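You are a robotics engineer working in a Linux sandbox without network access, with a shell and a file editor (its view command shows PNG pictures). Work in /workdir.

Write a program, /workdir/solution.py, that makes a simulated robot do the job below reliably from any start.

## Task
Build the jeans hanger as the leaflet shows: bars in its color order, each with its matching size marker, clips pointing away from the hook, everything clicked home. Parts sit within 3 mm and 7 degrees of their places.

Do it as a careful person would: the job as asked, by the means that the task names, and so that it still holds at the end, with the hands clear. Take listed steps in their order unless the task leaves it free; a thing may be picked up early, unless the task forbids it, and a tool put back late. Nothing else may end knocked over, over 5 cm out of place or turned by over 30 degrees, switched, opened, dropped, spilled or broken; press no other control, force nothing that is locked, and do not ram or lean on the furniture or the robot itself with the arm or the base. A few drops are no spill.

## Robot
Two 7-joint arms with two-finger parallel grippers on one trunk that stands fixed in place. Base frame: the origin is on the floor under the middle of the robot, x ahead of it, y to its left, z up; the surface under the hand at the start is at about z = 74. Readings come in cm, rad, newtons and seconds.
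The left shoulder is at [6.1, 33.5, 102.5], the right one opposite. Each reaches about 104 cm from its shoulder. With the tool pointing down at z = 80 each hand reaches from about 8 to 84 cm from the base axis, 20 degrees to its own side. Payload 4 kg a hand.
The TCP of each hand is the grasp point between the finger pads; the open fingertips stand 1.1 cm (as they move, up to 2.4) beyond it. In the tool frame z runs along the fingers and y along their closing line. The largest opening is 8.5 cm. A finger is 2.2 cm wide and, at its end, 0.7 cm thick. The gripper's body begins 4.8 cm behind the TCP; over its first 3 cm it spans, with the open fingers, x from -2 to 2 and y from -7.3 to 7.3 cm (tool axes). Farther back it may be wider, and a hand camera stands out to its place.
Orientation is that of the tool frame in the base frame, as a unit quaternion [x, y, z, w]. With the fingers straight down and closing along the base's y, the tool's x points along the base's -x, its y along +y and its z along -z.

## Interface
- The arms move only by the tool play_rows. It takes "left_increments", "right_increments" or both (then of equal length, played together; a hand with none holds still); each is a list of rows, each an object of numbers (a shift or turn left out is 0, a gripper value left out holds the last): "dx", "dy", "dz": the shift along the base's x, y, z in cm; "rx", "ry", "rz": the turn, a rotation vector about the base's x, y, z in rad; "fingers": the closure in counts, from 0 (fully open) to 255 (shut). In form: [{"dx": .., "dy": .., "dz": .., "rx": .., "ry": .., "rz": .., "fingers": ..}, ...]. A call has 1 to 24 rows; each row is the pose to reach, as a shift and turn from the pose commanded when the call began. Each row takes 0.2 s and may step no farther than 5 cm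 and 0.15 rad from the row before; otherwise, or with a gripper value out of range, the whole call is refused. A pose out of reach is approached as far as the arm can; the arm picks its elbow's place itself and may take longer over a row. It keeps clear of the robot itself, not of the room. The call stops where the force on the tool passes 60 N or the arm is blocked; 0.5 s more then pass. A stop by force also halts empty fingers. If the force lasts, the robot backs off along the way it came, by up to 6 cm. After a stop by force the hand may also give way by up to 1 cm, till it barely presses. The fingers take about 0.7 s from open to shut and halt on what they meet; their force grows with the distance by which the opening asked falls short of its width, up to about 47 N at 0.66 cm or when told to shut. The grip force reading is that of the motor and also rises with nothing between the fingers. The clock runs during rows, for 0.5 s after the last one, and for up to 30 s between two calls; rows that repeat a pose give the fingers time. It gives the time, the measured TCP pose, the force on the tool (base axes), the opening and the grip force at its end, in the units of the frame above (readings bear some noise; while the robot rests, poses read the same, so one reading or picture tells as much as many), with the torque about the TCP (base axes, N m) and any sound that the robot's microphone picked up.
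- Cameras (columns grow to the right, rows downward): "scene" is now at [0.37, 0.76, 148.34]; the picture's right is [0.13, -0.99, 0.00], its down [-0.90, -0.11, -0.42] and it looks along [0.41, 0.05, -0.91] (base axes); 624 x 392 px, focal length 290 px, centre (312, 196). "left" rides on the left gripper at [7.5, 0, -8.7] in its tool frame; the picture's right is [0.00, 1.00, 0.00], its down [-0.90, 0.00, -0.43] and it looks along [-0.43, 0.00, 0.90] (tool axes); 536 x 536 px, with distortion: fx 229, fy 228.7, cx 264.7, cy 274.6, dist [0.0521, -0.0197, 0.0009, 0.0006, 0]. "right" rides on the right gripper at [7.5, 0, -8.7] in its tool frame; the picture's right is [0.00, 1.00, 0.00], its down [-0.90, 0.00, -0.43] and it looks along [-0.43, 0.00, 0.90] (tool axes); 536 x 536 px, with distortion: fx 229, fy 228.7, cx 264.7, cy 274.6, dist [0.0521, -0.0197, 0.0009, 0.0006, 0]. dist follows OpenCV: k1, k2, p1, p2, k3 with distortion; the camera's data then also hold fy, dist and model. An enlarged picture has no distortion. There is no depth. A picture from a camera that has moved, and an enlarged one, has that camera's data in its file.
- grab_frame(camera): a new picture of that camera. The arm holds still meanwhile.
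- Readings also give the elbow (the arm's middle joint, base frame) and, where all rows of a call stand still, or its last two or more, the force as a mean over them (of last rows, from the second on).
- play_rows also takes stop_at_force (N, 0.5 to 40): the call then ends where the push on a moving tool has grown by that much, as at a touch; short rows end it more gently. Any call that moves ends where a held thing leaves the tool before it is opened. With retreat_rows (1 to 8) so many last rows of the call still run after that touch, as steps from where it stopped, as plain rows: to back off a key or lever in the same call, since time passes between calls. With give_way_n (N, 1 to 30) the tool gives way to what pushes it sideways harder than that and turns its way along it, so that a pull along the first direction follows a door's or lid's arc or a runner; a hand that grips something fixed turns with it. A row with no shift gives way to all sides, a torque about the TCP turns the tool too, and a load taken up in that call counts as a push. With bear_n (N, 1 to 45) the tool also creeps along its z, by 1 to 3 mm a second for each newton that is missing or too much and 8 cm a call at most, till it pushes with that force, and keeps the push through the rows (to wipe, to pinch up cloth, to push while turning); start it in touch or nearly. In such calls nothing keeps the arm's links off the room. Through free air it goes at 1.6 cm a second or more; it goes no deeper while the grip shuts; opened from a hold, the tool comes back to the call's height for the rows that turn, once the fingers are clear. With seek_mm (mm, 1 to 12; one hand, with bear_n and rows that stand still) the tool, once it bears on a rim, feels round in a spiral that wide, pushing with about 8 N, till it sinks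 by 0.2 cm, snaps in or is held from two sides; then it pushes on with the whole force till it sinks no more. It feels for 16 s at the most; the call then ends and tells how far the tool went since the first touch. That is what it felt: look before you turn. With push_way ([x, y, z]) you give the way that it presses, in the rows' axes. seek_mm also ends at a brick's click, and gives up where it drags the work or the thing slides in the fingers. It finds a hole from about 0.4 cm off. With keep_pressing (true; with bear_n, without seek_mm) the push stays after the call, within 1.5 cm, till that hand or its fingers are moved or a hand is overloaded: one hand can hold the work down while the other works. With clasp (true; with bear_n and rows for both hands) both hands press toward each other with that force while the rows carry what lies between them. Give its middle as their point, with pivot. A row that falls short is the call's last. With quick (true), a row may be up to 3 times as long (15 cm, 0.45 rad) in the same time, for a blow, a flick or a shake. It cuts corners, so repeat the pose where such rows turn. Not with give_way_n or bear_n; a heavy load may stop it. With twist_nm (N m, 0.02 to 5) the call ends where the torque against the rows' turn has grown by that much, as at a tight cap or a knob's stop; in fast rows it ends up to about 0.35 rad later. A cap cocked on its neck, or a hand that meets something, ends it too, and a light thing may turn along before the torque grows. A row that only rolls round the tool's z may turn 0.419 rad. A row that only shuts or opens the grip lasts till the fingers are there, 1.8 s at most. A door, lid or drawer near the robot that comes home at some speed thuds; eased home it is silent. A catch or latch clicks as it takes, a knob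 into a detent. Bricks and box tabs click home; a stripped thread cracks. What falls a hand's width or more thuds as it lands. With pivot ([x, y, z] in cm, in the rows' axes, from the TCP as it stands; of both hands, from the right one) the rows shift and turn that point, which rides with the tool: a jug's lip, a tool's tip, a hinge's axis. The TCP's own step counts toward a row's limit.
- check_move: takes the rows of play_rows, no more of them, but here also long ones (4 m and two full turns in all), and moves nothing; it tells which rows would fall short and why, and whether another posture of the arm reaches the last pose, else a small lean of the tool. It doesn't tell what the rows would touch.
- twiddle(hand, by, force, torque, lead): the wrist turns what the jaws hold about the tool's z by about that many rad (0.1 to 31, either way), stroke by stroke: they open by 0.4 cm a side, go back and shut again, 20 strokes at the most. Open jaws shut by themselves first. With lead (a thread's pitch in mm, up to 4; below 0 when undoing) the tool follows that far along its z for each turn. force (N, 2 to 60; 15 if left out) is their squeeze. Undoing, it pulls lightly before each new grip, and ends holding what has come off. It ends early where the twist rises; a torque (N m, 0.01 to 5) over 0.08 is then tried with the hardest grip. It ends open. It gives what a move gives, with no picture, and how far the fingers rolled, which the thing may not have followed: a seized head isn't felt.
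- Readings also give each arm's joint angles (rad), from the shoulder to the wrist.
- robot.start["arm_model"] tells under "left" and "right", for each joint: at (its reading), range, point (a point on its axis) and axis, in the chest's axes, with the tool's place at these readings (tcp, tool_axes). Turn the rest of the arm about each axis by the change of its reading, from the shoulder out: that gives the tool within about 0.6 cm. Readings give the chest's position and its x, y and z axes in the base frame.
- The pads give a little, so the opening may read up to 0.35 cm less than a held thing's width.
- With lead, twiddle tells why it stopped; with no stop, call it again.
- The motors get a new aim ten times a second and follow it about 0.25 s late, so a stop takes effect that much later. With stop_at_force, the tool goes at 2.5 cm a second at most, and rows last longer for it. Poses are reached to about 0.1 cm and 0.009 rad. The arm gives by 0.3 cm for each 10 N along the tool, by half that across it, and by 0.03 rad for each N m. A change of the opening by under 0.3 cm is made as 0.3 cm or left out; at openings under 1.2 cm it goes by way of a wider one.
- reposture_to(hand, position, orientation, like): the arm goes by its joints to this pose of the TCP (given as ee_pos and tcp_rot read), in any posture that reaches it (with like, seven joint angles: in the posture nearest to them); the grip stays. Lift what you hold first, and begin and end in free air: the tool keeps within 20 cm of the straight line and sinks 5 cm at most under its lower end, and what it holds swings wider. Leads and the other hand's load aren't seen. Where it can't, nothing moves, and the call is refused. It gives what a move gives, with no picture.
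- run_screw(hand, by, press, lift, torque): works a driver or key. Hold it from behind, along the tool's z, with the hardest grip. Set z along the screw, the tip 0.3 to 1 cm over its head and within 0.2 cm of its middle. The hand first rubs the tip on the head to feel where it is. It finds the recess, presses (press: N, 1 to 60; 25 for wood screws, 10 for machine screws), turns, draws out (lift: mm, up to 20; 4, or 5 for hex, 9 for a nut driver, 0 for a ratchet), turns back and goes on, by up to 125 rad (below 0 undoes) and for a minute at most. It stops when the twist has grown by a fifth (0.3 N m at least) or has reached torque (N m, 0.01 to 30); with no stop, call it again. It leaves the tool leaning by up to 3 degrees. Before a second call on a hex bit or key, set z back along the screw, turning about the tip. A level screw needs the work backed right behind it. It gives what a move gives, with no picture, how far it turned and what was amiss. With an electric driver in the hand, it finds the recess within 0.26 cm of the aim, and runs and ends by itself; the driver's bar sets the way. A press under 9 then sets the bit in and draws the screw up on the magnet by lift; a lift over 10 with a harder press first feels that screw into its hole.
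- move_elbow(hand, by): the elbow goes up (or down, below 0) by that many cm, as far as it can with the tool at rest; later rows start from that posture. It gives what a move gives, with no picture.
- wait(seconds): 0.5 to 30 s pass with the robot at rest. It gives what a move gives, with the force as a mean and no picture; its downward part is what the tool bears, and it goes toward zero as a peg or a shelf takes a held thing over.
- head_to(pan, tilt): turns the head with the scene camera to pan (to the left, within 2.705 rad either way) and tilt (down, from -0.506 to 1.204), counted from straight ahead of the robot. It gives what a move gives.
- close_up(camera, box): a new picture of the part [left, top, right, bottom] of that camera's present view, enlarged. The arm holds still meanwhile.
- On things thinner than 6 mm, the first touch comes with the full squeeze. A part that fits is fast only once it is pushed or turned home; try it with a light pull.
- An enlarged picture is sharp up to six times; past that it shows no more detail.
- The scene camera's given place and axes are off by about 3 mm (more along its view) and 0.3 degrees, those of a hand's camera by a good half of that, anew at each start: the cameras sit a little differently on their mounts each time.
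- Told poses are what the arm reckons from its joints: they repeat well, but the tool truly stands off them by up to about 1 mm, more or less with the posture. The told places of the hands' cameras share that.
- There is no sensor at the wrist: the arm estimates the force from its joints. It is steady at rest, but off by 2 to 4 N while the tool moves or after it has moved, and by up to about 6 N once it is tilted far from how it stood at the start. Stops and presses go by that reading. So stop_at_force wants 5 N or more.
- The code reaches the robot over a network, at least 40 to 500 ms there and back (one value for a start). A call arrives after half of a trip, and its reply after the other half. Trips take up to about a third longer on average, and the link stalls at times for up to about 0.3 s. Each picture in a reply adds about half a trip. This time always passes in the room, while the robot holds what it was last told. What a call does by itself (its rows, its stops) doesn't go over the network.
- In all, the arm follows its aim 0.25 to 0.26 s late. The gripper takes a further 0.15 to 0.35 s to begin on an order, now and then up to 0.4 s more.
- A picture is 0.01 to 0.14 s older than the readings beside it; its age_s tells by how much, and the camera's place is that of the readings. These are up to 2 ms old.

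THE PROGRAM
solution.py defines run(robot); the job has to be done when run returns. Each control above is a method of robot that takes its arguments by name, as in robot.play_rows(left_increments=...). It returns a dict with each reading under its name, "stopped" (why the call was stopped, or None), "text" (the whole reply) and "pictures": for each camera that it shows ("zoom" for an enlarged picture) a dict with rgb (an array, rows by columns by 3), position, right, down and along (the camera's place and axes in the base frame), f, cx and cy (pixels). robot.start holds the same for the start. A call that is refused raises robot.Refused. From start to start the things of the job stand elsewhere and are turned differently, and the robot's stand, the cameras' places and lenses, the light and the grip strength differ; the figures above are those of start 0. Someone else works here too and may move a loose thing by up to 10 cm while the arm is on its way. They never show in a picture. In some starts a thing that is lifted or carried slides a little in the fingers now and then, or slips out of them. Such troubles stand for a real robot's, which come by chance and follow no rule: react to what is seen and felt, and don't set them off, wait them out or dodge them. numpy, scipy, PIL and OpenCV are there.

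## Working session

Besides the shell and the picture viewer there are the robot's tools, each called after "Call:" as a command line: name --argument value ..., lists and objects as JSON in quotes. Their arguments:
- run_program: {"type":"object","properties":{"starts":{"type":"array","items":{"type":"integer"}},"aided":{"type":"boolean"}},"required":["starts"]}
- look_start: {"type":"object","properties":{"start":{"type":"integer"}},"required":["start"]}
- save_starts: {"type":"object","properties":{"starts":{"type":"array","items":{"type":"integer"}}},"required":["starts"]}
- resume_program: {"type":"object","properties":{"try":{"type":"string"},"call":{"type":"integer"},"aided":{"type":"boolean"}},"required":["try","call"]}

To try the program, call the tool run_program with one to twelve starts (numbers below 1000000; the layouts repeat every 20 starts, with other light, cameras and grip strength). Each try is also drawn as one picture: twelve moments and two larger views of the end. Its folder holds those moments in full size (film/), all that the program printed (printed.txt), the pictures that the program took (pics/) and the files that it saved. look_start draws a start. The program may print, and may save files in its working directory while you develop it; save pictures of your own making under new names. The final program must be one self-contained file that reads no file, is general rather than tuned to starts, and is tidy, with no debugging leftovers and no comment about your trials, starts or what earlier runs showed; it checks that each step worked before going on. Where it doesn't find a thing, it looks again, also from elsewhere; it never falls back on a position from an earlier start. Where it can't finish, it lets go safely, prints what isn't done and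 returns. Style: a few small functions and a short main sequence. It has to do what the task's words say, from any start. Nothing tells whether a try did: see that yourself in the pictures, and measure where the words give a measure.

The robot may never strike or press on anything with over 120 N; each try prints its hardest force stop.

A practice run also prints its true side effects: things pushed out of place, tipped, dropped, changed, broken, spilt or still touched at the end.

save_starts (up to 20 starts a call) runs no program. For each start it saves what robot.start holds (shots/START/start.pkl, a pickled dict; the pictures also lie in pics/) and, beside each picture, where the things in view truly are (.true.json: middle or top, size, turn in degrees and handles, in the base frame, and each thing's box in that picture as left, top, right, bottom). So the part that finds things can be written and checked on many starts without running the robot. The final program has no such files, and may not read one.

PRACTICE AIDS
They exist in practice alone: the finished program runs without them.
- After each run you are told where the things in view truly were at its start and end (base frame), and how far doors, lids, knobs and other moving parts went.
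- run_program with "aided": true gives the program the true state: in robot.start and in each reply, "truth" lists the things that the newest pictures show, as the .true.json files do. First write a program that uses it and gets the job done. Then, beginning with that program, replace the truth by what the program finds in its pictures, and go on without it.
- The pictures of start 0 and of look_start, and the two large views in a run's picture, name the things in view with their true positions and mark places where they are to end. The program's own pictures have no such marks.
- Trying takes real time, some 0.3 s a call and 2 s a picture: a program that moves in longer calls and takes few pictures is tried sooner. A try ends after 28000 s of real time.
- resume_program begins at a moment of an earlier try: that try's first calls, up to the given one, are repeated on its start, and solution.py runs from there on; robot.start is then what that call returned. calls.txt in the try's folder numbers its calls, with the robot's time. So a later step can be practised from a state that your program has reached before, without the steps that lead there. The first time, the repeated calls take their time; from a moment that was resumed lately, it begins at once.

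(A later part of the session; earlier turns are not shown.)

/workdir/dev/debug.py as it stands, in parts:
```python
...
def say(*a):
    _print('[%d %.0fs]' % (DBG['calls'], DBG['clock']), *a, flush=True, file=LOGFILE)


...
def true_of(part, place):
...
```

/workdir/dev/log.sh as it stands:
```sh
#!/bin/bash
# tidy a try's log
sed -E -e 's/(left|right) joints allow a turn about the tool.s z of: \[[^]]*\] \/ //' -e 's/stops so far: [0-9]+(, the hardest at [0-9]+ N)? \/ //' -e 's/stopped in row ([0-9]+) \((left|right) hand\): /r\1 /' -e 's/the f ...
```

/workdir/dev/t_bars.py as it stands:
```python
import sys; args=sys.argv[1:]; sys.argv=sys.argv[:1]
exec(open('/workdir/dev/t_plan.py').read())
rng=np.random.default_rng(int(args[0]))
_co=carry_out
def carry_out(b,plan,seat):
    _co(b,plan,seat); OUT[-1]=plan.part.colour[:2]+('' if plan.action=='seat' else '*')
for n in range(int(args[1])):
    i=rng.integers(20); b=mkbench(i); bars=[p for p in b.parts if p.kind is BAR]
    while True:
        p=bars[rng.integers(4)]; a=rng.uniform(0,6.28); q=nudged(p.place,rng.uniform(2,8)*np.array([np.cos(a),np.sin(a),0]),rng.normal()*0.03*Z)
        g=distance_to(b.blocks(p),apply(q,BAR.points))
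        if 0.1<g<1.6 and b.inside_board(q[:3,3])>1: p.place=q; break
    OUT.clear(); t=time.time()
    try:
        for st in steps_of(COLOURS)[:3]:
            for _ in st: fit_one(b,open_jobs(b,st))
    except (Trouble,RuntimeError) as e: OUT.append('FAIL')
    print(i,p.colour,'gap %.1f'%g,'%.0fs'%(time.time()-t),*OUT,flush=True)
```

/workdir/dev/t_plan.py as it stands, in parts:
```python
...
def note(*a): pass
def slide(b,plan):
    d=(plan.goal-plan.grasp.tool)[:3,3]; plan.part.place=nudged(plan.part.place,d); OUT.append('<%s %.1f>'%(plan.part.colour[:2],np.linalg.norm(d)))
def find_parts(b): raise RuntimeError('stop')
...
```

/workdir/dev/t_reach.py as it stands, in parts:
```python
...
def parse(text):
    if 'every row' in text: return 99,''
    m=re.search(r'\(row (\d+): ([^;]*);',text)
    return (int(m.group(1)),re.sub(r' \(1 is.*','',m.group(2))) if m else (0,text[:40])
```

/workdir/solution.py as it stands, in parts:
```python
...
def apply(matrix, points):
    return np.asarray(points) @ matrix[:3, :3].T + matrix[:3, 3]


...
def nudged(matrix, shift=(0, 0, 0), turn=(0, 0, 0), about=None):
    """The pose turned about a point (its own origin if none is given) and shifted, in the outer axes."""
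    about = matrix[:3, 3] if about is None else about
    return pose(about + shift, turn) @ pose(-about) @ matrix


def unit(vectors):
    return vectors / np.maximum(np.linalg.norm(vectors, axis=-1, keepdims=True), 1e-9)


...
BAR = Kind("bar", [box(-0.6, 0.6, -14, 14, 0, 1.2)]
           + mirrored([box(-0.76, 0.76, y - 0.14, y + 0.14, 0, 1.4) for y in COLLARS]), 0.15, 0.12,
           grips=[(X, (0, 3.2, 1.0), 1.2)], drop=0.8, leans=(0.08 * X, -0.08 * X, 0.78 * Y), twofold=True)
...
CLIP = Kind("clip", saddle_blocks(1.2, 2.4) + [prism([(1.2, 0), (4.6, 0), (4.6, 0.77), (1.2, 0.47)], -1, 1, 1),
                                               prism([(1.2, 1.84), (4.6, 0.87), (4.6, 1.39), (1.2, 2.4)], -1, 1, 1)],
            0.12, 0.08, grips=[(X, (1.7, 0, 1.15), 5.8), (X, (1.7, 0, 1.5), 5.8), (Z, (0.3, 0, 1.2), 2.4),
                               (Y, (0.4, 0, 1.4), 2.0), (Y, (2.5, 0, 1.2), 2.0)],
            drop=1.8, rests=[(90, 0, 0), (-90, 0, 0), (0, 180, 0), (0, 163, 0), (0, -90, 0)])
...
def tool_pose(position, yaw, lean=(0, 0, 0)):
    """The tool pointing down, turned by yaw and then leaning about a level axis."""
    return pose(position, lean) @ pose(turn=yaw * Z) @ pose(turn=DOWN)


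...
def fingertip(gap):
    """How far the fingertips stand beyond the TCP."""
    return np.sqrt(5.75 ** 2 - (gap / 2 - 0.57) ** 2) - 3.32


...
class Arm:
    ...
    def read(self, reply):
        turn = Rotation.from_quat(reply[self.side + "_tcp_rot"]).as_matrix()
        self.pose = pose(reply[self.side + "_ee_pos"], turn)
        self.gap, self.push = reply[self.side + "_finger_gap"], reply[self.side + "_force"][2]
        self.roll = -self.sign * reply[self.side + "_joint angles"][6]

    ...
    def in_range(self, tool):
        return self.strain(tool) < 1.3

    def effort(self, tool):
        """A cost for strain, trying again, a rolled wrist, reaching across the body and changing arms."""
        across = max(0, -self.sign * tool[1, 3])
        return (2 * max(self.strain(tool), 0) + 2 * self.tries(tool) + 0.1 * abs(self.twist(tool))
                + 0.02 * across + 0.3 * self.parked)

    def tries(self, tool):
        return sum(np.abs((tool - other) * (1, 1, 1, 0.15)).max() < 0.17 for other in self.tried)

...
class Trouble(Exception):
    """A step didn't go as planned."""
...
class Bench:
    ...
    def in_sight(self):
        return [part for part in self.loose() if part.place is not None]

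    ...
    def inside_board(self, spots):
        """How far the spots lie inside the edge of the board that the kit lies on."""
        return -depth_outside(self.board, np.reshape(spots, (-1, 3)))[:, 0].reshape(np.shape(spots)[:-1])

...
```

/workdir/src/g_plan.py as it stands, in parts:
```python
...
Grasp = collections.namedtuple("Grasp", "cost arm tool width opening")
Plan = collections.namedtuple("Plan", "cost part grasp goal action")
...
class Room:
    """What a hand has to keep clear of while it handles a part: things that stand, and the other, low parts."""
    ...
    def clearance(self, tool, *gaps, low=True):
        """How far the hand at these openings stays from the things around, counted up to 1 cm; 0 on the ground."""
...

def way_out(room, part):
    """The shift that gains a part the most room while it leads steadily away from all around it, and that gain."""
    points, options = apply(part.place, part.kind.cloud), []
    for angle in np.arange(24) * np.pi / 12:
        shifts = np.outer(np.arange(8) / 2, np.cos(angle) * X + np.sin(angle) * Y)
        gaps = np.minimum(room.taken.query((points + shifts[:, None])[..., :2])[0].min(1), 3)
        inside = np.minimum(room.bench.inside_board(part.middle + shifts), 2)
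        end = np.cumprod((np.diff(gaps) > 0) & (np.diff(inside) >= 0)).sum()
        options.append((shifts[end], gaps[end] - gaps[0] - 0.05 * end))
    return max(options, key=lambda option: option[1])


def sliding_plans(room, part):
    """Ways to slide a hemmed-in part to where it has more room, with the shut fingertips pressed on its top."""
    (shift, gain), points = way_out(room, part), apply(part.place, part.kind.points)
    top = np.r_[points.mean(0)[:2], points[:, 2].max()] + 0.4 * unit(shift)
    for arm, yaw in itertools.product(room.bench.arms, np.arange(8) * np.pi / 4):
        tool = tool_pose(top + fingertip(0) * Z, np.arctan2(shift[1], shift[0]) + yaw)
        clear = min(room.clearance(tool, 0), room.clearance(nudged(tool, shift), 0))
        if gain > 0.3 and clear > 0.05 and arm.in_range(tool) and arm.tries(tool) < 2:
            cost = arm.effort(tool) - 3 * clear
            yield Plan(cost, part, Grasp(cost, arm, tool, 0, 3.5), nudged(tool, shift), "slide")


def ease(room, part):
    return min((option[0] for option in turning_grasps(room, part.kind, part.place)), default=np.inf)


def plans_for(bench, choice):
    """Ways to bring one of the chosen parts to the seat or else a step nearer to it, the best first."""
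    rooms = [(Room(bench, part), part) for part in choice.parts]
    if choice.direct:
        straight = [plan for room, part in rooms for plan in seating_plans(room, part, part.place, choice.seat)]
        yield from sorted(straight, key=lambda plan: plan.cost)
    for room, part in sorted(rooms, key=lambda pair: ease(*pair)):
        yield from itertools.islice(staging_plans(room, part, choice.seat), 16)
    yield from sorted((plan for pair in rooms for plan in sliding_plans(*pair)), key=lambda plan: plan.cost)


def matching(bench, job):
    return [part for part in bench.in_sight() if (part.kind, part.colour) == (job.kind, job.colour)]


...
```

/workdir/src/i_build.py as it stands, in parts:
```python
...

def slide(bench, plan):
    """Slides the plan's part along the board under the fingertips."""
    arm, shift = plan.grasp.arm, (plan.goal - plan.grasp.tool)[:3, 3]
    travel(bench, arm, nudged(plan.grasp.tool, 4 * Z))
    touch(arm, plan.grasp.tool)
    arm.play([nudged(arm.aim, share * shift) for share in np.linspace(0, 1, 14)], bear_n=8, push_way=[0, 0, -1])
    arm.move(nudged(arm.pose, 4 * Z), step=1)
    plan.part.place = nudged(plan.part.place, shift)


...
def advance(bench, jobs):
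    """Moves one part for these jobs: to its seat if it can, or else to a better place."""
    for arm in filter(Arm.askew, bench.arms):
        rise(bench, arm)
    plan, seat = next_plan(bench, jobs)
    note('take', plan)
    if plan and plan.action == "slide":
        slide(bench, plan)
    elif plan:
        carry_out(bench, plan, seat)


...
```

```bash
cd /workdir; dev/log.sh 027_start40 | sed -n '/^\[71[5-9] /p;/^\[72[0-9] /p' | cut -c1-220; awk '$1>=716 && $1<=726' runs/027_start40/joints.txt; sed -n '717,726p' runs/027_start40/calls.txt | cut -c1-260; echo; dev/log.sh 027_start54 | sed -n '/^\[8[3-9] /p;/^\[9[0-4] /p' | cut -c1-220;  awk '$1>=83 && $1<=92' runs/027_start54/joints.txt
```

```text
[716 1151s] SEATED black clip True
[716 1151s] CROWD pink marker [ 30.35 -17.29 75.8 ] [-2.12 3.39 0. ]
[720 1158s] right {'stop_at_force': 6} z 79.22 f 0 gap 0.00 r10 touch
[726 1172s] frame 0.96 [ 45.01 4.13 74.71 0. -0.05 -90. ] err [ 0.11 -0.07 0.11] yaw -0 tilt 0/0
716 1151 r R 54.0 -13.0 80.0 0.32 0.78 -0.13 1.56 0.12 0.83 -0.5 0.78 -0.41
717 1153 r R 30.0 -17.0 83.0 0.34 0.37 -0.3 2.3 0.23 0.5 -0.27 0.35 -0.03
718 1154 r R 30.0 -17.0 80.0 0.39 0.45 -0.25 2.33 0.28 0.39 -0.32 0.44 -0.03
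719 1156 r R 30.0 -17.0 80.0 0.39 0.45 -0.25 2.33 0.29 0.39 -0.32 0.43 -0.03
720 1158 r R 30.0 -17.0 79.0 0.42 0.48 -0.22 2.34 0.31 0.34 -0.34 0.47 -0.03
721 1162 r R 28.0 -14.0 77.0 0.61 0.55 -0.15 2.35 0.3 0.27 -0.47 0.54 -0.17
722 1163 r R 28.0 -14.0 81.0 0.53 0.43 -0.24 2.31 0.25 0.42 -0.42 0.42 -0.17
723 1166 r R 46.0 -25.0 96.0 0.1 0.33 -0.13 1.77 0.04 1.04 -0.24 0.33 -0.2
724 1172 r S 28.0 -72.0 96.0 -1.24 0.42 -0.26 1.63 0.12 1.09 1.73 0.4 1.83
717 1153.4 s play_rows
718 1154.2 s play_rows
719 1155.8 s play_rows
720 1158.3 s play_rows
721 1161.7 s play_rows
722 1163.3 s play_rows
723 1165.9 s play_rows
724 1172.3 s reposture_to
725 1172.4 s close_up
726 1172.8 s close_up

[83 148s] SEATED black hook True
[83 148s] CROWD pink bar [37.17 37.93 75.34] [-0.01 -1.33 0. ]
[90 172s] left {'stop_at_force': 6} z 78.45 f 2 gap 0.00 r8 touch
83 148 r R 40.0 19.0 81.0 0.73 1.07 -0.66 1.05 0.62 1.21 0.23 0.98 0.57
84 152 r R 46.0 -25.0 96.0 -0.12 0.36 -0.43 1.76 0.17 1.05 -0.37 0.32 -0.21
85 158 r S 28.0 -72.0 96.0 -1.26 0.43 -0.28 1.63 0.13 1.1 1.72 0.4 1.84
86 165 l S 46.0 25.0 96.0 -0.12 0.36 -0.42 1.75 0.17 1.06 -0.36 0.33 0.21
87 167 l R 37.0 38.0 82.0 -0.39 0.43 -0.3 2.23 0.26 0.51 -0.12 0.4 -0.13
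88 168 l R 37.0 38.0 80.0 -0.34 0.51 -0.25 2.26 0.31 0.4 -0.16 0.48 -0.13
89 170 l R 37.0 38.0 80.0 -0.34 0.5 -0.25 2.26 0.31 0.4 -0.16 0.48 -0.14
90 172 l R 37.0 38.0 78.0 -0.32 0.54 -0.22 2.27 0.32 0.36 -0.17 0.51 -0.14
91 175 l R 37.0 36.0 78.0 -0.27 0.54 -0.22 2.28 0.32 0.35 -0.21 0.52 -0.09
92 177 l R 37.0 36.0 82.0 -0.33 0.43 -0.29 2.25 0.26 0.49 -0.15 0.41 -0.09
```

```bash
cd /workdir; export OMP_NUM_THREADS=1; python - <<'EOF'
def sub(f,a,b):
    f='src/'+f if '/' not in f else f; s=open(f).read(); assert s.count(a)==1,(f,a,s.count(a)); open(f,'w').write(s.replace(a,b))
def cut(f,a,b,new=''):
    f='src/'+f; s=open(f).read(); i=s.index(a); j=s.index(b,i) if b else len(s); open(f,'w').write(s[:i]+new+s[j:])
f='g_plan.py'
cut(f,'def way_out','def ease','''def way_out(room, part):
    """The direction in which a part gains the most room, going steadily away from all around it, and that gain."""
    points, options = apply(part.place, part.kind.cloud), []
    for angle in np.arange(24) * np.pi / 12:
        way = np.cos(angle) * X + np.sin(angle) * Y
        shifts = np.outer(np.arange(6) / 2, way)
        gaps = np.minimum(room.taken.query((points + shifts[:, None])[..., :2])[0].min(1), 3)
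        inside = np.minimum(room.bench.inside_board(part.middle + shifts), 2)
        end = np.cumprod((np.diff(gaps) > 0) & (np.diff(inside) >= 0)).sum()
        options.append((way, gaps[end] - gaps[0] - 0.05 * end))
    return max(options, key=lambda option: option[1])


def tumbling_plans(room, part):
    """Ways to tumble a hemmed-in part over to where it has more room, with the shut fingertips on its top."""
    (way, gain), points = way_out(room, part), apply(part.place, part.kind.points)
    top = np.r_[points.mean(0)[:2], points[:, 2].max()] + 0.4 * way
    for arm, yaw in itertools.product(room.bench.arms, np.arange(8) * np.pi / 4):
        tool = tool_pose(top + fingertip(0) * Z, np.arctan2(way[1], way[0]) + yaw)
        clear = min(room.clearance(tool, 0), room.clearance(nudged(tool, 1.5 * way), 0))
        if gain > 0.3 and clear > 0.05 and arm.in_range(tool) and arm.tries(tool) < 2:
            cost = arm.effort(tool) - 3 * clear
            yield Plan(cost, part, Grasp(cost, arm, tool, 0, 3.5), nudged(tool, 2.7 * way), "tumble")


''')
sub(f,'sliding_plans(*pair)','tumbling_plans(*pair)')
f='i_build.py'
sub(f,'''def slide(bench, plan):
    """Slides the plan's part along the board under the fingertips."""''','''def tumble(bench, plan):
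    """Strokes the top of the plan's part with the fingertips, which rolls it over by about half of the stroke."""''')
sub(f,'nudged(plan.part.place, shift)','nudged(plan.part.place, shift / 2)')
sub(f,'''plan.action == "slide":
        slide(''','''plan.action == "tumble":
        tumble(''')
sub('dev/t_plan.py',"def slide(b,plan):\n    d=(plan.goal-plan.grasp.tool)[:3,3];","def tumble(b,plan):\n    d=(plan.goal-plan.grasp.tool)[:3,3]*0.44;")
EOF
cat > dev/crowd.py <<'EOF'


# ================================================================ practice only: tumble bars against their neighbours first
_fit_one, _way_out, DONE = fit_one, way_out, collections.Counter()


def toward(room, part):
    points = apply(part.place, part.kind.cloud)
    others = np.vstack([apply(o.place, o.kind.cloud) for o in room.bench.in_sight() if o is not part and o.kind is BAR])
    d, i = cKDTree(others[:, :2]).query(points[:, :2])
    way = np.sign((others[i[d.argmin()]] - points[d.argmin()]) @ part.place[:3, 0]) * part.place[:3, 0]
    say('gap %.1f' % d.min())
    return unit(way * (1, 1, 0)), d.min() - 0.2


def fit_one(bench, jobs):
    global way_out
    kind = jobs[0].kind
    if kind is CLIP:
        raise Trouble('enough')
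    if kind is BAR and DONE[kind] < 2 and matching(bench, jobs[0]):
        DONE[kind] += 1
        part = matching(bench, jobs[0])[0]
        for _ in range(3):
            way_out = toward
            try:
                plans = sorted(tumbling_plans(Room(bench, part), part), key=lambda plan: plan.cost)[:1] if part.place is not None else []
                for plan in plans:
                    say('CROWD', part.name, part.middle, (plan.goal - plan.grasp.tool)[:3, 3])
                    tumble(bench, plan)
            finally:
                way_out = _way_out
            if not plans:
                break
            find_parts(bench)
            say('CROWDED', [(p.middle, true_of(p, p.place)) for p in bench.in_sight() if p.name == part.name])
    _fit_one(bench, jobs)
EOF
(timeout 500 python dev/t_bars.py 1 20 > /tmp/a0.txt 2>&1 ) & timeout 500 python dev/t_bars.py 2 20 > /tmp/a1.txt 2>&1; wait; cat /tmp/a0.txt /tmp/a1.txt | grep -c "ye pu$"; cat /tmp/a0.txt /tmp/a1.txt | grep -v "ye pu$"; dev/build.sh solution.py dev/debug.py dev/crowd.py; python -c "import ast;ast.parse(open('solution.py').read())"
```

```text
40
```

Call:
run_program --starts '[54,40,51,49]' --aided true

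```text
start 54: the program ran to its end; ended at 662 s after 409 calls; force stops 0; side effects: none; picture: runs/028_start54/film.png
truly, at the start (base frame, cm): hanger frame middle [40.1, 4.3, 75.4], turned -90.0 degrees; hanger hook middle [29.5, 26.1, 75.7], turned -90.0 degrees; pink hanger bar middle [37.3, 38.1, 75.3], turned 90.0 degrees; teal hanger bar middle [40.1, 48.5, 75.3], turned -90.0 degrees; yellow hanger bar middle [40.1, 35.0, 75.3], turned -90.0 degrees; purple hanger bar middle [40.1, 44.0, 75.3], turned -90.0 degrees; hanger clip middle [63.6, -20.8, 75.0], turned 43.0 degrees; hanger clip middle [36.9, -18.2, 75.6], turned -99.0 degrees; hanger clip middle [46.4, -24.1, 75.6], turned -147.0 degrees; hanger clip middle [54.4, -20.2, 75.6], turned -111.0 degrees; hanger clip middle [34.2, -28.2, 75.6], turned -146.0 degrees; hanger clip middle [42.2, -29.7, 75.6], turned 11.0 degrees; hanger clip middle [44.5, -35.7, 75.6], turned -2.0 degrees; hanger clip middle [56.2, -30.0, 75.6], turned -130.0 degrees; pink size marker middle [27.2, -16.7, 75.7], turned -76.0 degrees; teal size marker middle [35.8, -36.6, 75.4], turned 135.0 degrees
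truly, at the end (base frame, cm): hanger frame middle [40.1, 4.2, 75.4], turned -90.0 degrees; hanger hook middle [40.0, 23.6, 76.2], turned -90.0 degrees; pink hanger bar middle [40.1, 11.4, 76.1], turned 90.0 degrees; teal hanger bar middle [40.1, 3.9, 76.1], turned -90.0 degrees; yellow hanger bar middle [40.1, -3.6, 76.1], turned -90.0 degrees; purple hanger bar middle [40.1, -11.1, 76.1], turned -90.0 degrees; hanger clip middle [63.6, -20.8, 75.0], turned 43.0 degrees; hanger clip middle [36.9, -18.3, 75.6], turned -99.0 degrees; hanger clip middle [46.5, -24.2, 75.6], turned -147.0 degrees; hanger clip middle [54.4, -20.2, 75.6], turned -111.0 degrees; hanger clip middle [34.3, -28.2, 75.6], turned -146.0 degrees; hanger clip middle [42.3, -29.7, 75.6], turned 11.0 degrees; hanger clip middle [44.5, -35.7, 75.6], turned -1.0 degrees; hanger clip middle [56.3, -30.0, 75.6], turned -130.0 degrees; pink size marker middle [27.2, -16.7, 75.7], turned -76.0 degrees; teal size marker middle [35.8, -36.6, 75.4], turned 135.0 degrees
[407] Not finished: enough. Not fitted: black clip, black clip, black clip, black clip, black clip, black clip, black clip, black clip, pink marker, teal marker, yellow marker, purple marker.
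[409] real 862 s cpu 125

start 40: the program ran to its end; ended at 759 s after 463 calls; force stops 0; side effects: none; picture: runs/028_start40/film.png
truly, at the start (base frame, cm): hanger frame middle [45.1, 4.4, 75.4], turned -90.0 degrees; hanger hook middle [34.5, 26.1, 75.7], turned -90.0 degrees; pink hanger bar middle [45.1, 39.5, 75.3], turned -90.0 degrees; teal hanger bar middle [45.1, 48.5, 75.3], turned -90.0 degrees; yellow hanger bar middle [45.1, 35.0, 75.3], turned -90.0 degrees; purple hanger bar middle [45.1, 44.0, 75.3], turned -90.0 degrees; hanger clip middle [38.8, -21.4, 75.8], turned -84.0 degrees; hanger clip middle [44.7, -21.4, 75.8], turned -98.0 degrees; hanger clip middle [53.0, -18.0, 75.6], turned -13.0 degrees; hanger clip middle [63.7, -24.9, 75.3], turned 38.0 degrees; hanger clip middle [38.4, -30.4, 75.8], turned -98.0 degrees; hanger clip middle [47.6, -29.7, 75.6], turned 92.0 degrees; hanger clip middle [51.1, -37.6, 75.0], turned 153.0 degrees; hanger clip middle [59.9, -31.7, 75.6], turned 3.0 degrees; pink size marker middle [30.2, -17.4, 75.7], turned -37.0 degrees; teal size marker middle [34.4, -37.6, 75.0], turned -18.0 degrees
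truly, at the end (base frame, cm): hanger frame middle [45.2, 4.2, 75.4], turned -90.0 degrees; hanger hook middle [45.1, 23.6, 76.2], turned -90.0 degrees; pink hanger bar middle [45.2, 11.4, 76.1], turned -90.0 degrees; teal hanger bar middle [45.2, 3.9, 76.1], turned -90.0 degrees; yellow hanger bar middle [45.1, -3.6, 76.1], turned -90.0 degrees; purple hanger bar middle [45.1, -11.1, 76.1], turned -90.0 degrees; hanger clip middle [38.8, -21.4, 75.8], turned -84.0 degrees; hanger clip middle [44.7, -21.4, 75.8], turned -98.0 degrees; hanger clip middle [53.1, -18.0, 75.6], turned -13.0 degrees; hanger clip middle [63.8, -24.9, 75.3], turned 39.0 degrees; hanger clip middle [38.4, -30.4, 75.8], turned -98.0 degrees; hanger clip middle [47.6, -29.7, 75.6], turned 92.0 degrees; hanger clip middle [51.1, -37.6, 75.0], turned 153.0 degrees; hanger clip middle [60.0, -31.7, 75.6], turned 3.0 degrees; pink size marker middle [30.3, -17.4, 75.7], turned -37.0 degrees; teal size marker middle [34.4, -37.6, 75.0], turned -18.0 degrees
[461] Not finished: enough. Not fitted: black clip, black clip, black clip, black clip, black clip, black clip, black clip, black clip, pink marker, teal marker, yellow marker, purple marker.
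[463] real 1010 s cpu 193

start 51: the program ran to its end; ended at 2183 s after 894 calls; force stops 0; side effects: none; picture: runs/028_start51/film.png
truly, at the start (base frame, cm): hanger frame middle [50.1, 9.3, 75.4], turned -90.0 degrees; hanger hook middle [56.4, 32.3, 75.7], turned 172.0 degrees; pink hanger bar middle [45.4, 44.9, 75.3], turned -88.0 degrees; teal hanger bar middle [50.1, 53.5, 75.3], turned -90.0 degrees; yellow hanger bar middle [50.1, 40.0, 75.3], turned -90.0 degrees; purple hanger bar middle [50.1, 49.0, 75.3], turned -90.0 degrees; hanger clip middle [39.4, -17.5, 75.6], turned 61.0 degrees; hanger clip middle [49.5, -12.6, 75.6], turned -39.0 degrees; hanger clip middle [56.3, -16.4, 75.8], turned -87.0 degrees; hanger clip middle [75.0, -21.9, 75.0], turned 101.0 degrees; hanger clip middle [40.1, -24.3, 75.6], turned -179.0 degrees; hanger clip middle [49.6, -30.9, 75.6], turned -57.0 degrees; hanger clip middle [60.3, -28.7, 75.6], turned -113.0 degrees; hanger clip middle [67.4, -30.2, 75.5], turned -10.0 degrees; pink size marker middle [32.3, 6.9, 75.4], turned 164.0 degrees; teal size marker middle [47.9, -23.8, 75.7], turned -130.0 degrees
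truly, at the end (base frame, cm): hanger frame middle [50.3, 9.2, 75.4], turned -90.0 degrees; hanger hook middle [50.2, 28.5, 76.2], turned -90.0 degrees; pink hanger bar middle [50.3, 16.4, 76.1], turned -90.0 degrees; teal hanger bar middle [50.3, 8.9, 76.1], turned 90.0 degrees; yellow hanger bar middle [50.2, 1.4, 76.1], turned -90.0 degrees; purple hanger bar middle [50.2, -6.1, 76.1], turned -90.0 degrees; hanger clip middle [39.5, -17.5, 75.6], turned 61.0 degrees; hanger clip middle [49.6, -12.6, 75.6], turned -39.0 degrees; hanger clip middle [56.4, -16.4, 75.8], turned -87.0 degrees; hanger clip middle [75.0, -21.9, 75.0], turned 101.0 degrees; hanger clip middle [40.2, -24.3, 75.6], turned -179.0 degrees; hanger clip middle [49.7, -30.9, 75.6], turned -57.0 degrees; hanger clip middle [60.4, -28.7, 75.6], turned -113.0 degrees; hanger clip middle [67.6, -30.2, 75.5], turned -10.0 degrees; pink size marker middle [32.3, 6.9, 75.4], turned 165.0 degrees; teal size marker middle [48.0, -23.8, 75.7], turned -130.0 degrees
[205] Looking again: the fingers met something beside the teal bar.
[277] Looking again: the fingers met something beside the teal bar.
[346] Looking again: the fingers met something beside the teal bar.
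[416] Looking again: the fingers met something beside the teal bar.
[485] Looking again: the fingers met something beside the teal bar.
[553] Looking again: the fingers met something beside the teal bar.
[892] Not finished: enough. Not fitted: black clip, black clip, black clip, black clip, black clip, black clip, black clip, black clip, pink marker, teal marker, yellow marker, purple marker.
[894] real 2883 s cpu 708

start 49: the program ran to its end; ended at 840 s after 493 calls; force stops 0; side effects: none; picture: runs/028_start49/film.png
truly, at the start (base frame, cm): hanger frame middle [45.1, -0.6, 75.4], turned -90.0 degrees; hanger hook middle [34.5, 24.1, 75.7], turned -4.0 degrees; pink hanger bar middle [45.1, 34.5, 75.3], turned -90.0 degrees; teal hanger bar middle [45.1, 43.5, 75.3], turned -90.0 degrees; yellow hanger bar middle [45.1, 30.0, 75.3], turned -90.0 degrees; purple hanger bar middle [45.1, 39.0, 75.3], turned -90.0 degrees; hanger clip middle [38.1, -32.8, 75.6], turned -15.0 degrees; hanger clip middle [44.7, -26.4, 75.8], turned -98.0 degrees; hanger clip middle [51.3, -26.4, 75.8], turned -87.0 degrees; hanger clip middle [58.7, -21.8, 75.6], turned 13.0 degrees; hanger clip middle [58.8, -33.1, 75.6], turned 22.0 degrees; hanger clip middle [38.8, -38.2, 75.6], turned 163.0 degrees; hanger clip middle [51.4, -35.4, 75.8], turned -84.0 degrees; hanger clip middle [57.2, -39.7, 75.6], turned 25.0 degrees; pink size marker middle [39.4, -23.8, 75.7], turned -133.0 degrees; teal size marker middle [45.9, -35.3, 75.7], turned -146.0 degrees
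truly, at the end (base frame, cm): hanger frame middle [45.2, -0.9, 75.4], turned -90.0 degrees; hanger hook middle [45.1, 18.4, 76.2], turned -90.0 degrees; pink hanger bar middle [45.2, 6.2, 76.1], turned -90.0 degrees; teal hanger bar middle [45.2, -1.3, 76.1], turned 90.0 degrees; yellow hanger bar middle [45.2, -8.8, 76.1], turned -90.0 degrees; purple hanger bar middle [45.2, -16.3, 76.1], turned -90.0 degrees; hanger clip middle [38.2, -32.9, 75.6], turned -15.0 degrees; hanger clip middle [44.7, -26.4, 75.8], turned -98.0 degrees; hanger clip middle [51.3, -26.4, 75.8], turned -87.0 degrees; hanger clip middle [58.8, -21.9, 75.6], turned 13.0 degrees; hanger clip middle [58.8, -33.1, 75.6], turned 22.0 degrees; hanger clip middle [38.9, -38.2, 75.6], turned 163.0 degrees; hanger clip middle [51.4, -35.4, 75.8], turned -84.0 degrees; hanger clip middle [57.3, -39.7, 75.6], turned 25.0 degrees; pink size marker middle [39.5, -23.8, 75.7], turned -133.0 degrees; teal size marker middle [46.0, -35.3, 75.7], turned -146.0 degrees
[187] Looking again: the fingers missed the pink bar.
[221] Looking again: the fingers missed the pink bar.
[491] Not finished: enough. Not fitted: black clip, black clip, black clip, black clip, black clip, black clip, black clip, black clip, pink marker, teal marker, yellow marker, purple marker.
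[493] real 1046 s cpu 178
```

```bash
cd /workdir; for s in 51 49; do echo == $s; dev/log.sh 028_start$s | grep -E "CROWD|gap [0-9.]+$|Looking|look .* bar|TAKE .* bar|no plan|handed|SEATED" | grep -v held | sed 's/array//g' | cut -c1-140 | head -64; done; for s in 54 40; do echo == $s; dev/log.sh 028_start$s | grep -E "\] gap [0-9.]+$|Looking|TAKE .* bar|no plan|SEATED" | cut -c1-110; done
```

```text
== 51
[102 191s] SEATED black hook True
[102 191s] gap 2.5
[102 191s] CROWD pink bar [45.2 44.83 75.41] [-0.07 2.7 0. ]
[129 215s] CROWDED [(([45.44, 46.01, 75.39]), 'err [ 0.04 -0.09 0.09] yaw 1 tilt 0/90')]
[129 215s] gap 1.3
[129 215s] CROWD pink bar [45.44 46.01 75.39] [-0.09 2.7 0. ]
[197 424s] CROWDED []
[201 454s] look teal bar 1.74 [50.13 53.57 74.66 0. 0. 90.06] err [0.03 0.07 0.06] yaw 0 tilt 0/0
[202 454s] TAKE teal bar left seat cost 1.5 w 1.2 o 1.8 0 0 [53.33 53.57 77.54] [53.4 9.03 78.37]
[205 461s] Looking again: the fingers met something beside the teal bar.
[271 655s] look teal bar 1.68 [50.05 53.44 74.49 -0. 0. 90.04] err [-0.05 -0.06 -0.11] yaw 0 tilt 0/0
[274 655s] TAKE teal bar left seat cost 3.7 w 1.2 o 1.8 0 0 [46.85 53.44 77.57] [47. 9.04 78.57]
[277 662s] Looking again: the fingers met something beside the teal bar.
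[342 850s] look teal bar 1.69 [50.07 53.6 74.61 0. 0. 90. ] err [-0.03 0.1 0.01] yaw 0 tilt 0/0
[343 850s] TAKE teal bar left seat cost 2.9 w 1.2 o 1.8 0 0 [53.27 53.6 77.49] [53.4 9.03 78.37]
[346 857s] Looking again: the fingers met something beside the teal bar.
[411 1047s] look teal bar 1.68 [50.04 53.48 74.48 0. 0. 90.07] err [-0.06 -0.02 -0.12] yaw 0 tilt 0/0
[413 1047s] TAKE teal bar left seat cost 5.6 w 1.2 o 1.8 0 0 [46.84 53.47 77.56] [47. 9.04 78.57]
[416 1054s] Looking again: the fingers met something beside the teal bar.
[481 1249s] look teal bar 1.80 [50.14 53.61 74.67 -0. 0. 89.94] err [0.04 0.11 0.07] yaw -0 tilt 0/0
[482 1249s] TAKE teal bar left stage cost 0.6 w 1.2 o 1.8 0 0 [46.94 53.61 77.54] [46.84 44.51 77.62]
[485 1256s] Looking again: the fingers met something beside the teal bar.
[549 1436s] look teal bar 1.75 [50.12 53.6 74.64 0. 0. 89.99] err [0.02 0.1 0.04] yaw -0 tilt 0/0
[550 1436s] TAKE teal bar left stage cost 1.2 w 1.2 o 1.8 -12 -12 [47.35 53.6 77.68] [47.27 44.57 77.77]
[553 1443s] Looking again: the fingers met something beside the teal bar.
[578 1492s] look purple bar 1.74 [50.06 49.77 74.64 0. 0. 91.54] err [-0.04 0.07 0.04] yaw -0 tilt 0/0
[579 1492s] TAKE purple bar left tumble cost -1.1 w 0.0 o 3.5 0 0 [50.16 49.38 78.44] [50.86 46.78 78.44]
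[588 1508s] look pink bar 1.50 [47.06 51.37 74.93 -0. 0. 90.91] err [-0.04 -0.03 0.33] yaw -0 tilt 0/90
[589 1508s] TAKE pink bar left tumble cost -1.3 w 0.0 o 3.5 0 0 [46.86 51.02 78.73] [45.51 48.68 78.73]
[598 1526s] look pink bar 1.56 [47.06 50.01 74.63 0. 0. 91.09] err [-0.04 0.11 0.03] yaw 0 tilt 0/0
[599 1526s] TAKE pink bar left tumble cost -0.9 w 0.0 o 3.5 0 0 [46.86 50.36 78.43] [45.51 52.69 78.43]
[608 1545s] look purple bar 1.46 [50.52 47.66 74.69 -0. 0. 94.63] err [-0.18 0.16 0.09] yaw 3 tilt 0/90
[611 1576s] look purple bar 1.71 [50.66 47.74 74.85 -0. 0. 94.66] err [-0.04 0.24 0.25] yaw 3 tilt 0/90
[612 1576s] TAKE purple bar left tumble cost -3.0 w 0.0 o 3.5 0 0 [50.66 47.34 78.65] [50.66 44.64 78.65]
[621 1623s] look pink bar 1.57 [46.97 50.01 74.69 0. 0. 90.87] err [-0.13 0.11 0.09] yaw -0 tilt 0/0
[624 1629s] look pink bar 1.53 [47.05 49.98 74.53 -0. 0. 91.11] err [-0.05 0.08 -0.07] yaw 0 tilt 0/0
[625 1629s] TAKE pink bar left seat cost 1.7 w 1.2 o 2.4 0 0 [50.25 50.04 77.41] [53.42 16.53 78.37]
[661 1683s] SEATED pink bar True
[661 1683s] gap 5.0
[661 1683s] CROWD teal bar [50.16 53.61 75.32] [-0. -2.7 0. ]
[687 1707s] CROWDED [(([50.03, 53.19, 75.35]), 'err [0.03 0.19 0.05] yaw 18 tilt 0/90')]
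[687 1707s] gap 4.2
[687 1707s] CROWD teal bar [50.03 53.19 75.35] [-0.1 -2.7 0. ]
[714 1765s] CROWDED [(([50.04, 51.68, 75.39]), 'err [0.04 0.08 0.09] yaw -0 tilt 0/180')]
[714 1765s] gap 2.7
[714 1765s] CROWD teal bar [50.04 51.68 75.39] [-0.11 -2.7 0. ]
[741 1821s] CROWDED [(([49.88, 50. , 75.36]), 'err [-0.02 -0. 0.06] yaw 54 tilt 0/90')]
[745 1858s] look teal bar 1.63 [49.9 50. 74.69 -0. 0. 87.78] err [0. 0. 0.09] yaw 54 tilt 0/90
[746 1858s] TAKE teal bar left seat cost 2.1 w 1.2 o 1.8 0 0 [53.1 49.88 77.57] [53.37 8.99 78.37]
[758 1894s] handed 1.2 1.2 -1.6 2.1
[796 1961s] SEATED teal bar True
[802 1981s] look yellow bar 1.62 [50.19 40.11 74.7 -0. 0. 89.94] err [-0.01 0.11 0.1 ] yaw -0 tilt 0/0
[803 1981s] TAKE yellow bar left seat cost 0.0 w 1.2 o 2.4 0 0 [53.39 40.11 77.58] [53.47 1.49 78.37]
[823 2016s] SEATED yellow bar True
[826 2020s] look purple bar 1.61 [50.87 46.32 74.71 0. 0. 94.39] err [-0.03 0.02 0.11] yaw 0 tilt 0/180
[827 2020s] TAKE purple bar left seat cost 0.0 w 1.2 o 2.4 0 0 [54.06 46.57 77.59] [53.41 -5.85 78.37]
[839 2056s] handed 1.2 1.2 -0.6 0.7
[852 2105s] handed 1.2 1.2 0.5 0.8
[892 2173s] SEATED purple bar True
== 49
[93 149s] SEATED black hook True
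[93 149s] gap 3.0
[93 149s] CROWD pink bar [45.19 34.52 75.42] [-0. -2.7 0. ]
[121 174s] CROWDED [(([45.28, 33.56, 75.4 ]), 'err [0.28 0.26 0.1 ] yaw 34 tilt 0/90')]
[121 174s] gap 2.3
[121 174s] CROWD pink bar [45.28 33.56 75.4 ] [ 0. -2.7 0. ]
[149 222s] CROWDED [(([45.33, 32.05, 75.43]), 'err [0.23 0.15 0.13] yaw 0 tilt 0/180')]
[149 222s] gap 1.1
[149 222s] CROWD pink bar [45.33 32.05 75.43] [ 0. -2.7 0. ]
[177 271s] CROWDED [(([45.4 , 31.07, 75.43]), 'err [ 0.3 0.17 -0.17] yaw 0 tilt 0/122')]
[181 301s] look pink bar 1.33 [45.59 30.64 76.39 -3.07 -0. 90.3 ] err [ 0.45 -0.26 1.49] yaw 0 tilt 3/122
[182 301s] TAKE pink bar left seat cost 0.0 w 1.2 o 2.4 3 0 [48.63 30.66 79.44] [48.49 6.37 78.4 ]
[187 312s] Looking again: the fingers missed the pink bar.
[212 350s] look pink bar 1.76 [45.08 30.71 75.11 -0. 0. 90.13] err [-0.02 -0.19 0.21] yaw 0 tilt 0/122
[215 354s] look pink bar 1.49 [44.99 30.61 75.51 0. -0. 90.44] err [-0.11 -0.29 0.61] yaw 0 tilt 0/122
[216 354s] TAKE pink bar left seat cost 4.5 w 1.2 o 2.4 0 0 [48.19 30.64 78.59] [48.49 6.37 78.6 ]
[221 363s] Looking again: the fingers missed the pink bar.
[246 400s] look pink bar 1.68 [45.14 30.3 74.78 -0. 0. 90.05] err [ 0.04 -0.3 0.18] yaw -2 tilt 0/90
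[247 400s] TAKE pink bar left tumble cost -0.7 w 0.0 o 3.5 0 0 [45.14 30.7 78.58] [45.14 33.4 78.58]
[256 414s] look pink bar 1.65 [45.07 31.69 74.78 -0. 0. 89.87] err [-0.03 -0.21 0.18] yaw -0 tilt 0/180
[257 414s] TAKE pink bar left seat cost 4.5 w 1.2 o 2.4 0 0 [48.27 31.68 77.86] [48.49 6.37 78.6 ]
[269 446s] handed 1.2 1.2 -0.6 1.5
[282 490s] handed 1.2 1.2 1.3 0.9
[304 528s] SEATED pink bar True
[304 528s] gap 2.8
[304 528s] CROWD teal bar [45.15 43.32 75.4 ] [ 0.05 -2.7 0. ]
[330 550s] CROWDED [(([45.48, 42.49, 75.39]), 'err [0.28 0.29 0.09] yaw 53 tilt 0/90')]
[330 550s] gap 2.3
[330 550s] CROWD teal bar [45.48 42.49 75.39] [ 0.02 -2.7 0. ]
[357 596s] CROWDED [(([45.53, 41.29, 75.43]), 'err [0.33 0.19 0.13] yaw -0 tilt 0/180')]
[357 596s] gap 6.2
[357 596s] CROWD teal bar [45.53 41.29 75.43] [ 0.04 -2.7 0. ]
[384 641s] CROWDED [(([45.46, 40.08, 75.39]), 'err [ 0.16 -0.02 0.09] yaw -71 tilt 0/90')]
[388 669s] look teal bar 1.67 [45.28 39.79 74.69 -0. 0. 90.76] err [-0.02 -0.31 0.09] yaw -71 tilt 0/90
[389 669s] TAKE teal bar left seat cost 0.0 w 1.2 o 2.4 0 0 [48.48 39.83 77.57] [48.54 -1.12 78.4 ]
[401 700s] handed 1.2 1.2 1.6 2.3
[423 738s] SEATED teal bar True
[429 756s] look yellow bar 1.72 [45.16 28.93 74.66 -0. 0. 90.01] err [ 0.06 -0.17 0.06] yaw 0 tilt 0/0
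[430 756s] TAKE yellow bar left seat cost 0.9 w 1.2 o 2.4 0 0 [48.36 28.93 77.54] [48.38 -8.72 78.4 ]
[465 797s] SEATED yellow bar True
[468 801s] look purple bar 1.74 [42.64 33. 74.6 -0. 0. 88.49] err [ 0.04 -0.2 0. ] yaw -1 tilt 0/0
[469 801s] TAKE purple bar left seat cost 0.0 w 1.2 o 2.4 0 0 [45.84 32.92 77.48] [ 48.34 -16.33 78.4 ]
[491 830s] SEATED purple bar True
== 54
[87 146s] SEATED black hook True
[87 146s] gap 1.5
[118 184s] gap 0.2
[123 216s] TAKE pink bar left tumble cost -1.5 w 0.0 o 3.5 0 0 [37.14 37.15 78.68] [36.44 39.76 78.68]
[136 233s] TAKE pink bar left tumble cost -2.2 w 0.0 o 3.5 0 0 [36.4 38.07 78.49] [35.05 40.41 78.49]
[146 251s] TAKE pink bar left seat cost 0.0 w 1.2 o 2.4 0 0 [38.42 39.74 77.54] [43.24 11.4 78.38]
[181 290s] SEATED pink bar True
[181 290s] gap 2.9
[208 312s] gap 2.2
[236 361s] gap 1.4
[272 442s] TAKE teal bar left tumble cost -1.1 w 0.0 o 3.5 0 0 [40. 44.8 78.71] [40. 47.5 78.71]
[282 456s] TAKE teal bar left seat cost 2.6 w 1.2 o 2.4 0 0 [43.19 45.97 77.92] [43.23 3.85 78.58]
[340 578s] SEATED teal bar True
[344 581s] TAKE yellow bar left seat cost 0.0 w 1.2 o 2.4 0 0 [43.28 35.01 77.58] [43.15 -3.49 78.38]
[366 607s] SEATED yellow bar True
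[370 611s] TAKE purple bar left seat cost 0.0 w 1.2 o 2.4 0 0 [43.24 43.05 77.57] [ 43.14 -11. 78.38]
[407 652s] SEATED purple bar True
== 40
[106 164s] SEATED black hook True
[106 164s] gap 2.9
[138 190s] gap 2.3
[172 242s] gap 3.3
[209 337s] TAKE pink bar left seat cost 0.9 w 1.2 o 1.8 0 0 [45.42 40.02 77.59] [48.42 11.38 78.42]
[244 381s] SEATED pink bar True
[244 381s] gap 2.9
[273 404s] gap 2.5
[304 455s] gap 1.6
[340 546s] TAKE teal bar left tumble cost -1.2 w 0.0 o 3.5 0 0 [45.31 44.86 78.62] [45.31 47.56 78.62]
[350 559s] TAKE teal bar left seat cost 2.7 w 1.2 o 2.4 0 0 [48.48 45.63 77.89] [48.43 3.87 78.62]
[414 690s] SEATED teal bar True
[418 693s] TAKE yellow bar left seat cost 0.0 w 1.2 o 2.4 0 0 [48.63 33.38 77.77] [48.48 -3.64 78.42]
[435 716s] SEATED yellow bar True
[439 720s] TAKE purple bar left seat cost 0.0 w 1.2 o 2.4 0 0 [48.55 42.91 77.51] [ 48.57 -11.15 78.42]
[461 749s] SEATED purple bar True
```

```bash
cd /workdir && cat dev/final.sh && ls && wc -l src/*.py && sh dev/final.sh; wc solution.py; python3 -c "import ast;ast.parse(open('solution.py').read())"; awk 'length>120' solution.py | head
```

```text
#!/bin/bash
cat /workdir/src/[a-z]_*.py | grep -v '^\s*note(' > /workdir/solution.py
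dev
pics
runs
shots
solution.py
src
start0
  110 src/a_geometry.py
  192 src/b_camera.py
   99 src/c_parts.py
  245 src/d_arm.py
  144 src/e_find.py
  165 src/f_bench.py
  211 src/g_plan.py
  169 src/h_move.py
  357 src/i_build.py
 1692 total
 1674 10270 81645 solution.py
```

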